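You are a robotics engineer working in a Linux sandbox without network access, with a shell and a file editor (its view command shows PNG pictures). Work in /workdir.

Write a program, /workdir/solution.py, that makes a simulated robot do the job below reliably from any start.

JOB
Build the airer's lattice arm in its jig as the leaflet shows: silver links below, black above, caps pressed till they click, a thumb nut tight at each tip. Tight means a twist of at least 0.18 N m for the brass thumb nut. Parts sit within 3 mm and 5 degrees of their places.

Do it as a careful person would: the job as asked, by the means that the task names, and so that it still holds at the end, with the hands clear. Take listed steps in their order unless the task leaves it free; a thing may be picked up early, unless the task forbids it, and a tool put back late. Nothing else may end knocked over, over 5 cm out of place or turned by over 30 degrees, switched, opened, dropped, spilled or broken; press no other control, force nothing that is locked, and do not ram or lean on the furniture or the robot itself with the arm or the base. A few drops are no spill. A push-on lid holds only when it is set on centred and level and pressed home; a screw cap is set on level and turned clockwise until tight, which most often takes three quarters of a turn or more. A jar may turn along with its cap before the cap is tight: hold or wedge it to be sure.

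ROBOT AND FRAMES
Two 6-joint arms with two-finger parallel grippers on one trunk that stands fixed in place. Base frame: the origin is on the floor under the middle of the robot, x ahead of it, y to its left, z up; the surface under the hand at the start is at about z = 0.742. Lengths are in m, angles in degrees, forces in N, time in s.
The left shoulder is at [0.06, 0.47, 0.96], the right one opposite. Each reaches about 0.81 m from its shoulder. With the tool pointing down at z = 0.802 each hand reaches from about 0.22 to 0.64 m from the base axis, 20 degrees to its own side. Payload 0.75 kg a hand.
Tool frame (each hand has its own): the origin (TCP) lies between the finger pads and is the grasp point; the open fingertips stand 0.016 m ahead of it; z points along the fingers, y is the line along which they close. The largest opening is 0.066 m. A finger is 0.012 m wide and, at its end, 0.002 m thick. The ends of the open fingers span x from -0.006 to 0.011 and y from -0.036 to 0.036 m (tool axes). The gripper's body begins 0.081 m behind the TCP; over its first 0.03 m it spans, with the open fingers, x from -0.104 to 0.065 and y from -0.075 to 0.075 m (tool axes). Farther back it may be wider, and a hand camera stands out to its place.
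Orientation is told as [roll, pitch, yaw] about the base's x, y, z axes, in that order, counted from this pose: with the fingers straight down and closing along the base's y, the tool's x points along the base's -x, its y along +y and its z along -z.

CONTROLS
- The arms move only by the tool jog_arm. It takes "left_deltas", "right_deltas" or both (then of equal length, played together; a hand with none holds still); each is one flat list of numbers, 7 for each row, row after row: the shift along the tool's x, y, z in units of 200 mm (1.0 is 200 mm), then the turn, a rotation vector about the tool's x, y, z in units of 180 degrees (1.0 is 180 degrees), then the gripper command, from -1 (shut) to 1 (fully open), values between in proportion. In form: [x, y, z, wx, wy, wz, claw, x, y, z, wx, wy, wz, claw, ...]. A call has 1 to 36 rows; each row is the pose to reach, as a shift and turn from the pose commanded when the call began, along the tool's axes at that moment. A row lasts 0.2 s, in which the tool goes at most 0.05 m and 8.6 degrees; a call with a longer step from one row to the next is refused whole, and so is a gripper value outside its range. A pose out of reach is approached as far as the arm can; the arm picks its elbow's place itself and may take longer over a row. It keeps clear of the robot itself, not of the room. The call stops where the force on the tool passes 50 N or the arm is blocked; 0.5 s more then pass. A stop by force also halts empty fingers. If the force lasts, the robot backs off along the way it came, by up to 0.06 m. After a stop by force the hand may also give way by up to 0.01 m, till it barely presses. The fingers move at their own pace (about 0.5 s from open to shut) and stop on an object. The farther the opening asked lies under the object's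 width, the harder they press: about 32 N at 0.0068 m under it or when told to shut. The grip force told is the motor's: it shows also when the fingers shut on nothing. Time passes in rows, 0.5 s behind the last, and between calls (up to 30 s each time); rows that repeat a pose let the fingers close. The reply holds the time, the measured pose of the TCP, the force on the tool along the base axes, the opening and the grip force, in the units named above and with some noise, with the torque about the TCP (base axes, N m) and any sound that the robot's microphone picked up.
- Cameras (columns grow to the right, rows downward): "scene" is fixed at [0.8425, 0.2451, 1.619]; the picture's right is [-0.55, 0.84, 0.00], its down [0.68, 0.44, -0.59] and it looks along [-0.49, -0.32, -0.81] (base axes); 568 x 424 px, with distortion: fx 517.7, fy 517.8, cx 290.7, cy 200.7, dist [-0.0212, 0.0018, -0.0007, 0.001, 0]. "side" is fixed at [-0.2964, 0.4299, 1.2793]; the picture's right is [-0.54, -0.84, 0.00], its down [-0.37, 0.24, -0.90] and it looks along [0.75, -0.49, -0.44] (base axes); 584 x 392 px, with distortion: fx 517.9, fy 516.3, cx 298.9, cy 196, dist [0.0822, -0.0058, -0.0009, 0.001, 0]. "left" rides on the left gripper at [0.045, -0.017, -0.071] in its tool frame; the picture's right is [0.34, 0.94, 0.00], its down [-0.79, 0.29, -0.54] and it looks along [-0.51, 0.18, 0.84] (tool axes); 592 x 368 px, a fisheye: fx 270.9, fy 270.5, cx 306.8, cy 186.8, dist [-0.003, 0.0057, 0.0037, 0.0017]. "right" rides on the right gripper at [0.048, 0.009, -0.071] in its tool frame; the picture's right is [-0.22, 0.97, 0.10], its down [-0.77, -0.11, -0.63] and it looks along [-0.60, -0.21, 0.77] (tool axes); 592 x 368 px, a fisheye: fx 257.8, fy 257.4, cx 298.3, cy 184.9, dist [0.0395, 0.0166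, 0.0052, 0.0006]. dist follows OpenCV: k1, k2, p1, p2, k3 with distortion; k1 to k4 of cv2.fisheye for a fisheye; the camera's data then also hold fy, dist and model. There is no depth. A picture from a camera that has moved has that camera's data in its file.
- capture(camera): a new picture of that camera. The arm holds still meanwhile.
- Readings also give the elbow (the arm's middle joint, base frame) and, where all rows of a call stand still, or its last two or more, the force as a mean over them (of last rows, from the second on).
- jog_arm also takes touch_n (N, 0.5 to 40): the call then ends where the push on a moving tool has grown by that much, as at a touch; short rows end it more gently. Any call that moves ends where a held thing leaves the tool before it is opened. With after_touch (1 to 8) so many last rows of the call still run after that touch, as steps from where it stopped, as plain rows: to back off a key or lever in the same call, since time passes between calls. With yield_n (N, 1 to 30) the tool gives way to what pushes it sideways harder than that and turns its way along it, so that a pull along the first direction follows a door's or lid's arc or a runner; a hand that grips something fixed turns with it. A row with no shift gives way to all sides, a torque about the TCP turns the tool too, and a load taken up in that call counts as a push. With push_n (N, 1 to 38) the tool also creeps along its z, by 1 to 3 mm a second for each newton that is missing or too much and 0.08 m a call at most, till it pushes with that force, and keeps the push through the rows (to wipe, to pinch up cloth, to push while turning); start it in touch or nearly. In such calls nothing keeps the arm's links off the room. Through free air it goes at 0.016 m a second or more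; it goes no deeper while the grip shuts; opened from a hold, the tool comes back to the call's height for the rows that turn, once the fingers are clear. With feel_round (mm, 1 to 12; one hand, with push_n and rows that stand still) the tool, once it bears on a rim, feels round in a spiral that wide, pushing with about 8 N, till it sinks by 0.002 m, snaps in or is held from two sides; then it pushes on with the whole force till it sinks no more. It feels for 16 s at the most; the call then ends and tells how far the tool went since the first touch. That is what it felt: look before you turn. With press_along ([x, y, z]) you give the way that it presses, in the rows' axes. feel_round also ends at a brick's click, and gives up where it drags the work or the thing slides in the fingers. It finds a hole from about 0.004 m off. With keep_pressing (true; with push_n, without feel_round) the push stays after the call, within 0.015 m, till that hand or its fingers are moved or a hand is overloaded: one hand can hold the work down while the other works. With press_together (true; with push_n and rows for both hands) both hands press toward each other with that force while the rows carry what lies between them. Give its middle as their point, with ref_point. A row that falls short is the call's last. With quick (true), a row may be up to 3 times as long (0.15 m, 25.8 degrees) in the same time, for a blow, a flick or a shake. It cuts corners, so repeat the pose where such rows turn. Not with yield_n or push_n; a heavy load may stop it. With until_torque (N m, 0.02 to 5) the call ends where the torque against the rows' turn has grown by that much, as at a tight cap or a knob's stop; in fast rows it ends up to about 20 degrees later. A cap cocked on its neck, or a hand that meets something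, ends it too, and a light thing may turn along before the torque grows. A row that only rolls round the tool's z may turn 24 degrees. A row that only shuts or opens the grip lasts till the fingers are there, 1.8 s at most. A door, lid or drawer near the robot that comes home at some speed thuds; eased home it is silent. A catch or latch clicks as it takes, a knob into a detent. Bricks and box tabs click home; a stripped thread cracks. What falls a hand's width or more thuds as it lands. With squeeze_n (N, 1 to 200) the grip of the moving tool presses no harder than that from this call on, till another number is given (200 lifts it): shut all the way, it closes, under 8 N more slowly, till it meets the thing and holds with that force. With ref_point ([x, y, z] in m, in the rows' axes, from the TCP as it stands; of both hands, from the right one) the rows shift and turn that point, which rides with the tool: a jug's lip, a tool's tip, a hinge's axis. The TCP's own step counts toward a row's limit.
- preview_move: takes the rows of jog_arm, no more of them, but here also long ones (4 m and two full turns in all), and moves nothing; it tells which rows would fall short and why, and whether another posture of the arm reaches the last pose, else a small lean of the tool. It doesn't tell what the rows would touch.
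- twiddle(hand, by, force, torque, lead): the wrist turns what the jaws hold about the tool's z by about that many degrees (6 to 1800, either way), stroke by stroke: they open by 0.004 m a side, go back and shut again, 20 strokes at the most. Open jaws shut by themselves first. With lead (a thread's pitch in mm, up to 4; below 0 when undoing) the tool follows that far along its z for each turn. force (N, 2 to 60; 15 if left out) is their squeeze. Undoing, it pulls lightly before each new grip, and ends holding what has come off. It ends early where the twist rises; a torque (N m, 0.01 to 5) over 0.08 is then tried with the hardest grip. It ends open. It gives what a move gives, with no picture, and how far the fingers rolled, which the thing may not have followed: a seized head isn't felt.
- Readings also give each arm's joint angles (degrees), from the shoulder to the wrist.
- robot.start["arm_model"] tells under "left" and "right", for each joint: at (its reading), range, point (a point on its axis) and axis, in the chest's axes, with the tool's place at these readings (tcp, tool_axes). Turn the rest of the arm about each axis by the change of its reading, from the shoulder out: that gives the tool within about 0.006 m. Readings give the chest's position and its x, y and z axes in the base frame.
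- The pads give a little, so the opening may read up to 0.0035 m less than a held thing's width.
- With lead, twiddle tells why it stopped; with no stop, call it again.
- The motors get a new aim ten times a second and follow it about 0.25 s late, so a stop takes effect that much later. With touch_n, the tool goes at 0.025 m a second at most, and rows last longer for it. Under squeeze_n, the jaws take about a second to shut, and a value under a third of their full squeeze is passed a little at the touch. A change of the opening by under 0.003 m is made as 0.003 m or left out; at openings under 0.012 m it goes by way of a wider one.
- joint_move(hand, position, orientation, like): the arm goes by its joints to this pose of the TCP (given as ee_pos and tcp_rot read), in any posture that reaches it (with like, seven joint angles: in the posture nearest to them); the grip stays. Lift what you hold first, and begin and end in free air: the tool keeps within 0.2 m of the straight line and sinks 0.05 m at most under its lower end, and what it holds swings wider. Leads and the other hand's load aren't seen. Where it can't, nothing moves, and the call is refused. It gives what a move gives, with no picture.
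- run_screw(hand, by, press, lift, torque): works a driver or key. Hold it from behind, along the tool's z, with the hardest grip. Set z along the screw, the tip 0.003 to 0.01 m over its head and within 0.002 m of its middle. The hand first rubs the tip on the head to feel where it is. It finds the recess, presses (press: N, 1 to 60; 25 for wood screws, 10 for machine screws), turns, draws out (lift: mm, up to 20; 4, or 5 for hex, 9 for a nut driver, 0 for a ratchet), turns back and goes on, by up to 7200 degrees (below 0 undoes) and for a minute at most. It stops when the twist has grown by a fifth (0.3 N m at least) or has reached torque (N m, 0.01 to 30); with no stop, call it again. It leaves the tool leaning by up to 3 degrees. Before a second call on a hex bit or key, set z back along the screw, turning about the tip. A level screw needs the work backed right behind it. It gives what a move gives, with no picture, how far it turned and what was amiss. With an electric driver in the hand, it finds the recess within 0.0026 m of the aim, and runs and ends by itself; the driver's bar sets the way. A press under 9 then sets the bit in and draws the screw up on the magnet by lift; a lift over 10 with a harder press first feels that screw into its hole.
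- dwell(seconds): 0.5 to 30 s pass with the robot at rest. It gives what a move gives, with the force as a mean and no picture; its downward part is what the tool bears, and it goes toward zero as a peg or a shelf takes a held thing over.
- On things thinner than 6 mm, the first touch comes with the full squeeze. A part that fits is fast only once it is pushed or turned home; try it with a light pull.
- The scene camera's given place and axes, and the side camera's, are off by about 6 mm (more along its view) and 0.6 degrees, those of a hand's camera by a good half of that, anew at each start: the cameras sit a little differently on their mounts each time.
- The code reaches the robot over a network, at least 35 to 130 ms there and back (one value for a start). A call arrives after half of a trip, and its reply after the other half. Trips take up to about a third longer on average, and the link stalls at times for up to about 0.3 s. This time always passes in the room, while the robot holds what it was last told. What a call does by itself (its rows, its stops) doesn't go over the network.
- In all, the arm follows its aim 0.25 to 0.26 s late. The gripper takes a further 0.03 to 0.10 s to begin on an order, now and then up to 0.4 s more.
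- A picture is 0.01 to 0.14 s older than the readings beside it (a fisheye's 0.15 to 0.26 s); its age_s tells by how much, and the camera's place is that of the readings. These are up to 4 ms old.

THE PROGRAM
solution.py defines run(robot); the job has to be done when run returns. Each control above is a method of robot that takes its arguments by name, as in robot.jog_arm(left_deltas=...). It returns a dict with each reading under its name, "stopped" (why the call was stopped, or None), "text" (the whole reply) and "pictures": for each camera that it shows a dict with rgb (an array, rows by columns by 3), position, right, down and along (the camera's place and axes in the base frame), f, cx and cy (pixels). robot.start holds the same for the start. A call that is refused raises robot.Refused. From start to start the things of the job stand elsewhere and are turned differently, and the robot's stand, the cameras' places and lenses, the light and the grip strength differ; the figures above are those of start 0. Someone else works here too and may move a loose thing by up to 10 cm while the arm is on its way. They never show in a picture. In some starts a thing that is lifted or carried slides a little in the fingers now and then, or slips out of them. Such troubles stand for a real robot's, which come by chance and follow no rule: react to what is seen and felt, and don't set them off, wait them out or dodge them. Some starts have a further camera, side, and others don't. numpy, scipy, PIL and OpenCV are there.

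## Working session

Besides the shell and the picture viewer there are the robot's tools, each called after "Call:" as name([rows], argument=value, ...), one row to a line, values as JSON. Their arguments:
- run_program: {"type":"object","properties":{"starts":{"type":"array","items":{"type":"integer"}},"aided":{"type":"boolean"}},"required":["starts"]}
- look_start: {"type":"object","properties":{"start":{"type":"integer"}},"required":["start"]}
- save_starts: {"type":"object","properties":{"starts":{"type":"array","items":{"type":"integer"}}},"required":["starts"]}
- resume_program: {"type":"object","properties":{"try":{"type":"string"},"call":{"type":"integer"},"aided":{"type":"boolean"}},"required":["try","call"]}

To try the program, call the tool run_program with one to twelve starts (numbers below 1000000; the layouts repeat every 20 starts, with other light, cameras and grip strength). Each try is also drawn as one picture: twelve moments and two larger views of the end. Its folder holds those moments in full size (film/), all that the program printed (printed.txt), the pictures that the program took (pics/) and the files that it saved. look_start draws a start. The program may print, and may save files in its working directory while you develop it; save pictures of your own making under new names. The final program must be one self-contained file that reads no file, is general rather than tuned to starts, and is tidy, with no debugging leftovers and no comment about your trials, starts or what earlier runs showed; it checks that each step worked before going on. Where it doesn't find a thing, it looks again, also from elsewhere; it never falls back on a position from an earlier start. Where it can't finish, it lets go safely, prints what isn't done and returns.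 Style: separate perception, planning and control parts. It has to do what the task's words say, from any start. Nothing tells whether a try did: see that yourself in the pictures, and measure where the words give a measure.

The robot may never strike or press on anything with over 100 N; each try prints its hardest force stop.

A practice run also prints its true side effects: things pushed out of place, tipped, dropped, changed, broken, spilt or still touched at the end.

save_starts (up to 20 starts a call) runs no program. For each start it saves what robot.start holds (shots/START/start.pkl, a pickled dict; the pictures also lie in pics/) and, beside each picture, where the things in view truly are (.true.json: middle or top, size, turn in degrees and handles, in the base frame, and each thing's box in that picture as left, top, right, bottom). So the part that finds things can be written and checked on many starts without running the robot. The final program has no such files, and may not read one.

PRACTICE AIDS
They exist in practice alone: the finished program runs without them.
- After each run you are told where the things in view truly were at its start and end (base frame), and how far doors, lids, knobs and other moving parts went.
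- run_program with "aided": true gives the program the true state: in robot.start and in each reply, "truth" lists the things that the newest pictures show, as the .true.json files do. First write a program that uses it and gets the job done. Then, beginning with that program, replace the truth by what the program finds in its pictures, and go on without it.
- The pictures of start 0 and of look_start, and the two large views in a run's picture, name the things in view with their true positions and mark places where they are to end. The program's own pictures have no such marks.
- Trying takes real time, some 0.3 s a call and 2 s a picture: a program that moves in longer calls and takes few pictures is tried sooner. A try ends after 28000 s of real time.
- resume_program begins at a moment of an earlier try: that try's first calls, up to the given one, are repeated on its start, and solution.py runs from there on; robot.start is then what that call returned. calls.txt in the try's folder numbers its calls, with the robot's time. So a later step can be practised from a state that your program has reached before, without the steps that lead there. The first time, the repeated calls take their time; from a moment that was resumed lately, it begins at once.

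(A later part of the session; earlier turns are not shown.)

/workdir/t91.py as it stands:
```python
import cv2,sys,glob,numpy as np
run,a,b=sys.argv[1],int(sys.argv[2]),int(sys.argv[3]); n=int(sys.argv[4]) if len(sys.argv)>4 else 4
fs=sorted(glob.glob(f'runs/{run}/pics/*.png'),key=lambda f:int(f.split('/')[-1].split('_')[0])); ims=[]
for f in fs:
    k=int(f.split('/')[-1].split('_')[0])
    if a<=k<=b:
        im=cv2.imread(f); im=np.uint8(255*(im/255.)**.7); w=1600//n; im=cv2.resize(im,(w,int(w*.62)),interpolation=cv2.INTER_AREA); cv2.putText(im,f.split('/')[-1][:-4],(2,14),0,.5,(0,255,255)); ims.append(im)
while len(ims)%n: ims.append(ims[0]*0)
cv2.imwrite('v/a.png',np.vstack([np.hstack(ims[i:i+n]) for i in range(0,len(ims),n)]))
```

View /workdir/v/a.png

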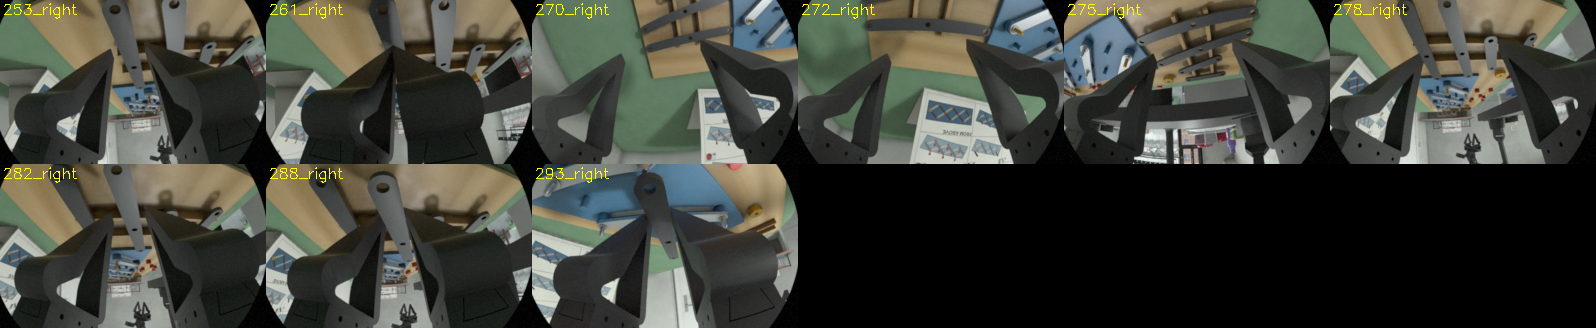

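View /workdir/v/last.png

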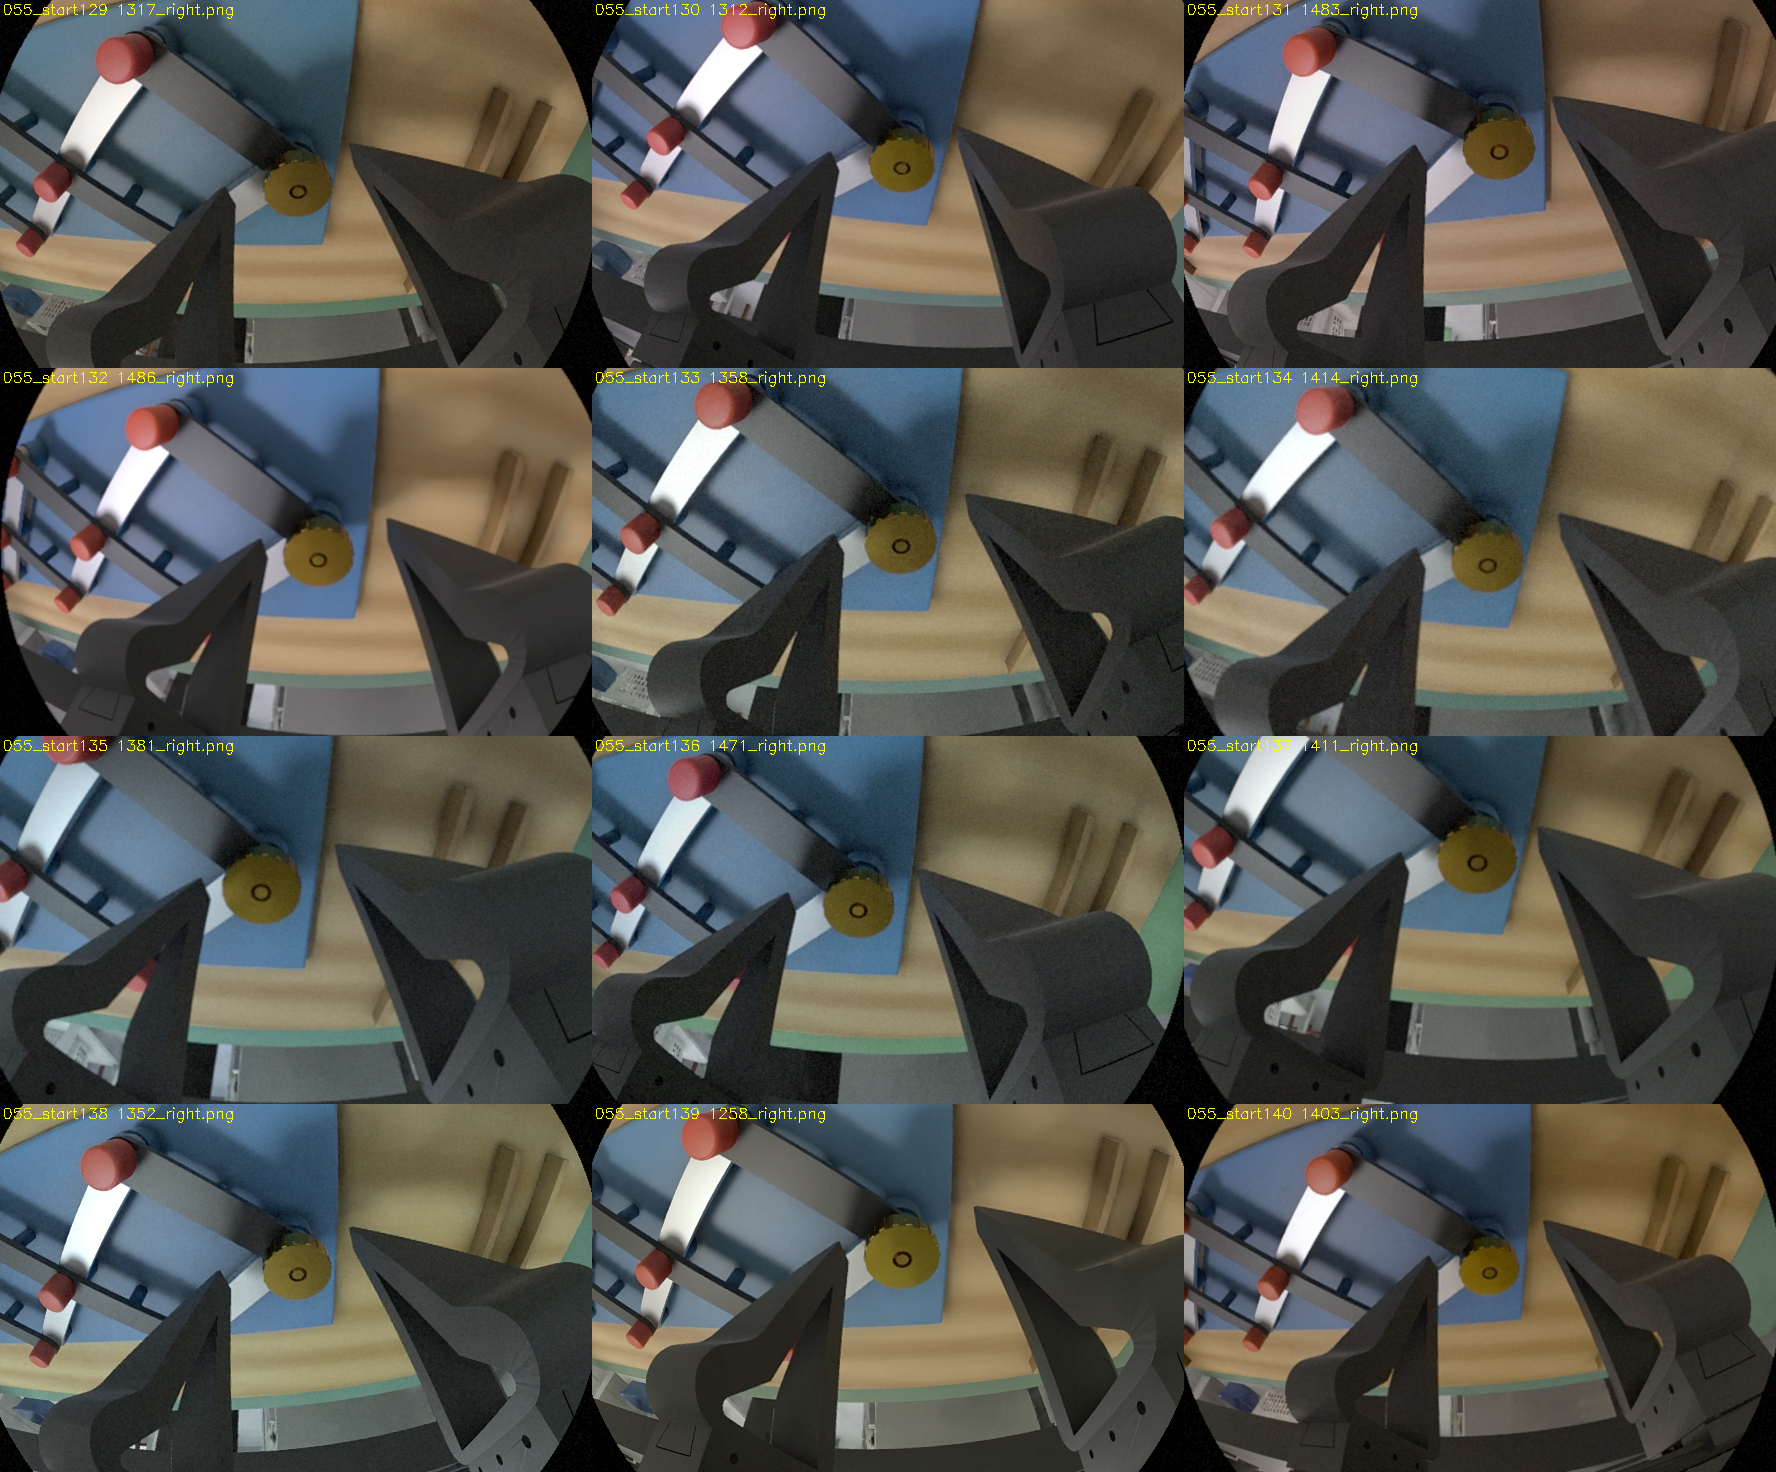

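```bash
cd /workdir; cmp solution.py final_v11.py && echo same; python t91.py 055_start134 945 1000 6; cp v/a.png v/p1.png; python t91.py 055_start137 250 330 6; cp v/a.png v/p2.png; python - <<'EOF'
import cv2,numpy as np
cv2.imwrite('v/b.png',np.vstack([cv2.imread('v/p1.png'),cv2.imread('v/p2.png')]))
EOF
for s in 131 132 133; do python t91.py 055_start$s 40 2000 11; cp v/a.png v/s$s.png; done
```

```text
same
```

View /workdir/v/b.png

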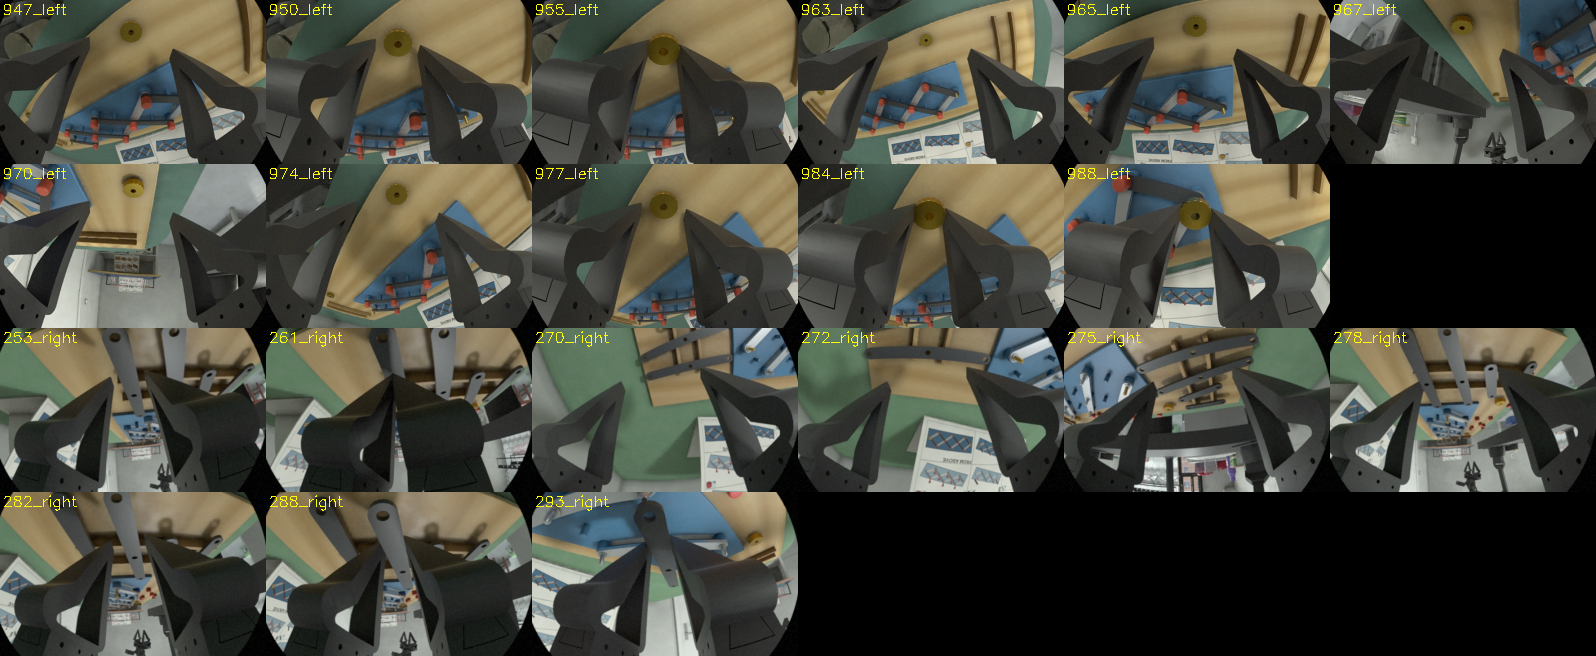

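View /workdir/v/s131.png

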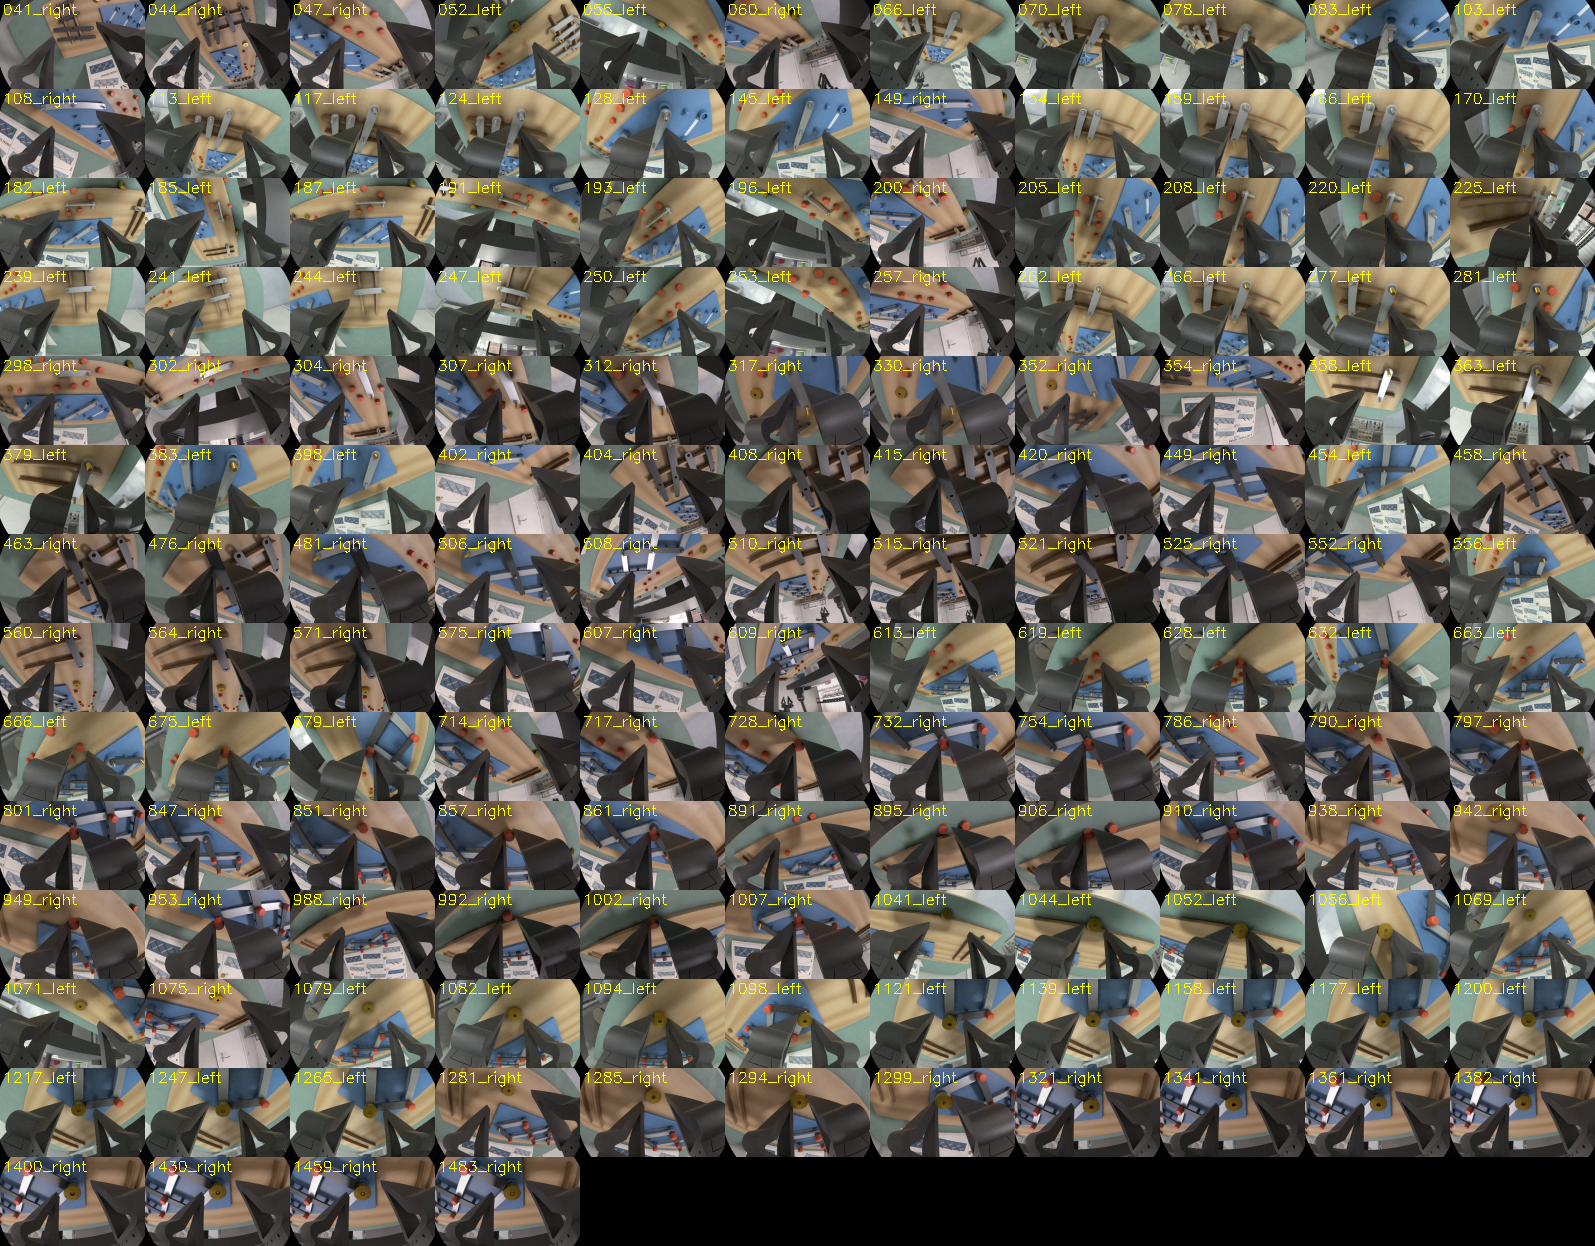

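View /workdir/v/s132.png

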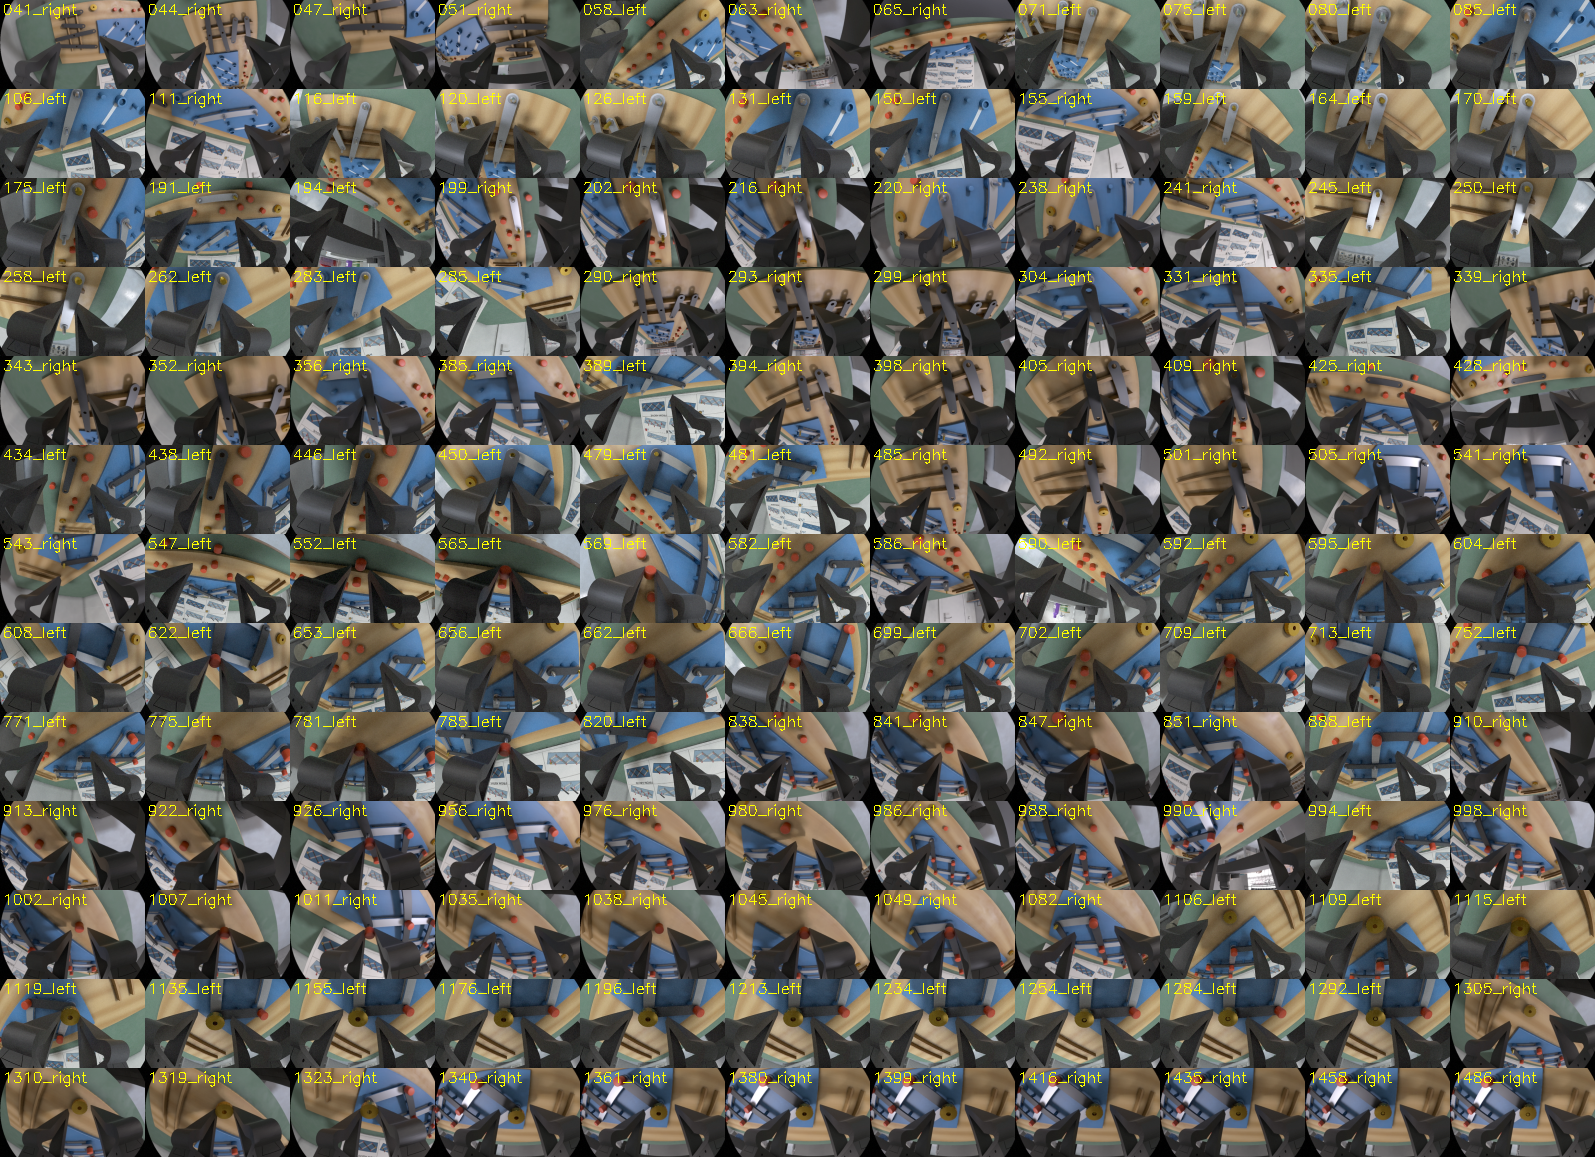

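View /workdir/v/s133.png

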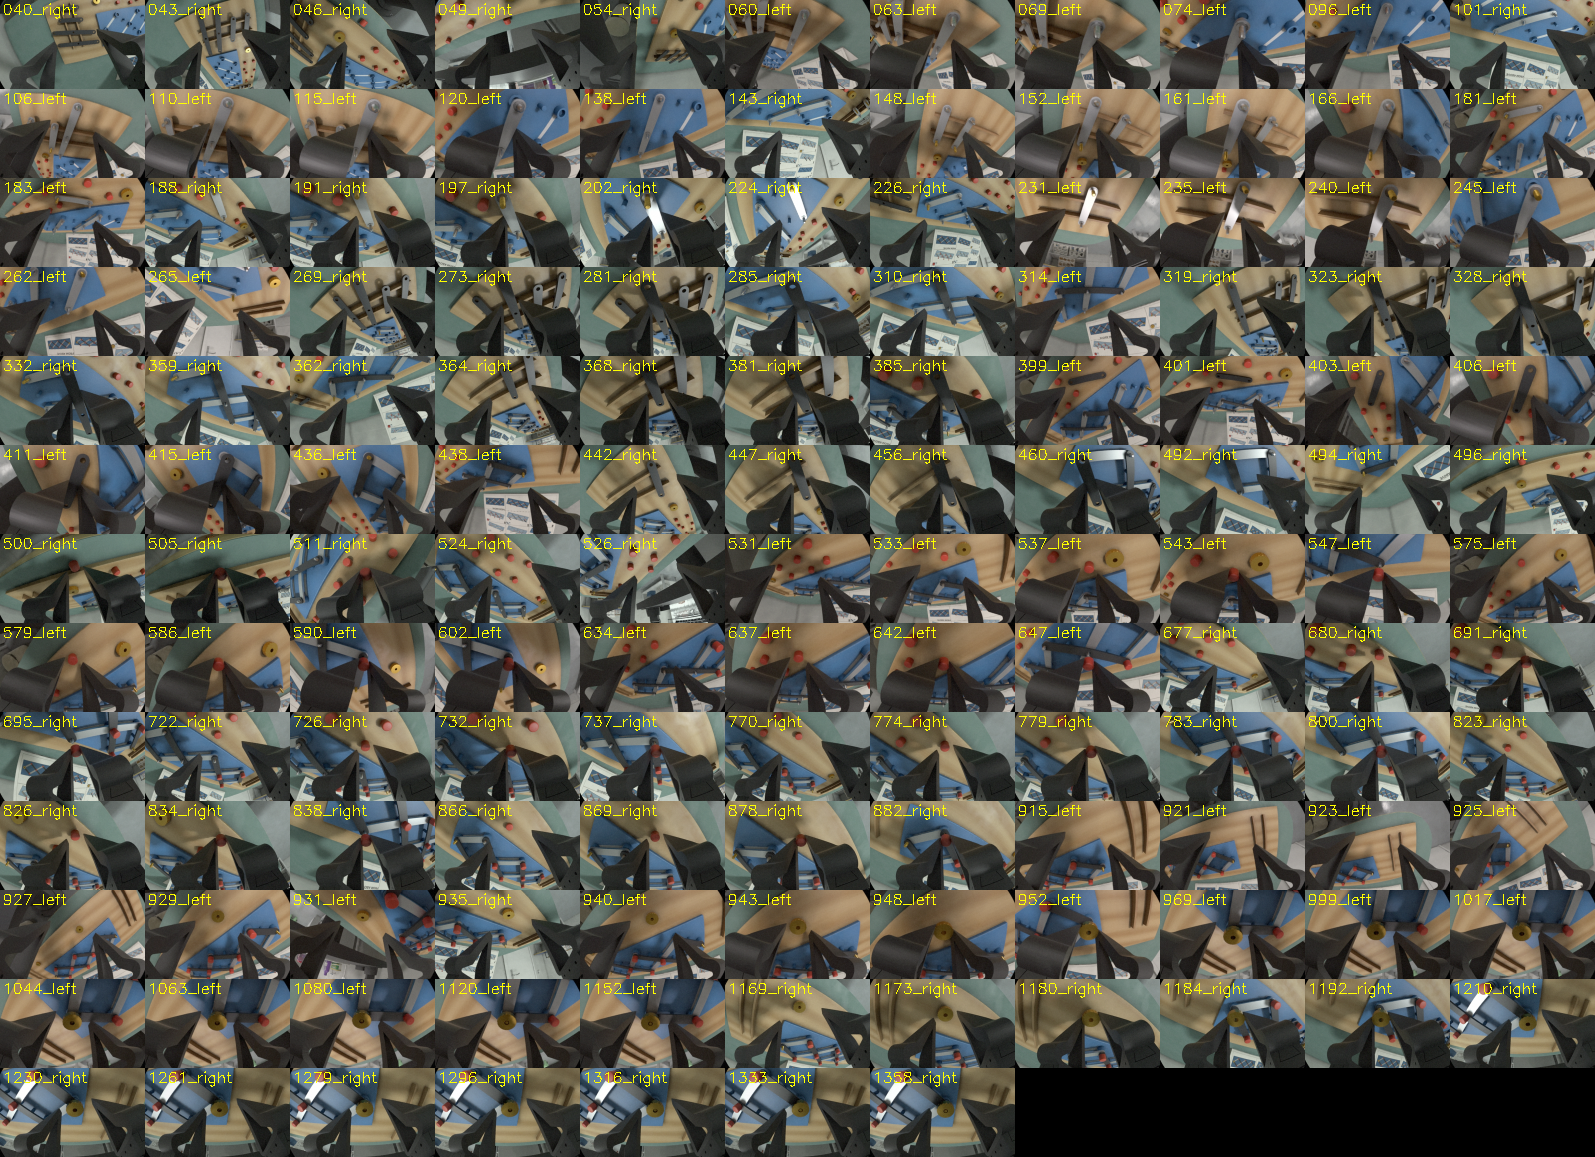

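```bash
cd /workdir && cmp solution.py final_v11.py && echo same && python -m py_compile solution.py && wc -l solution.py && grep -nE "open\(|np\.load|pickle|imread|imwrite|truth|\.save\(" solution.py | head
```

```text
same
2448 solution.py
```

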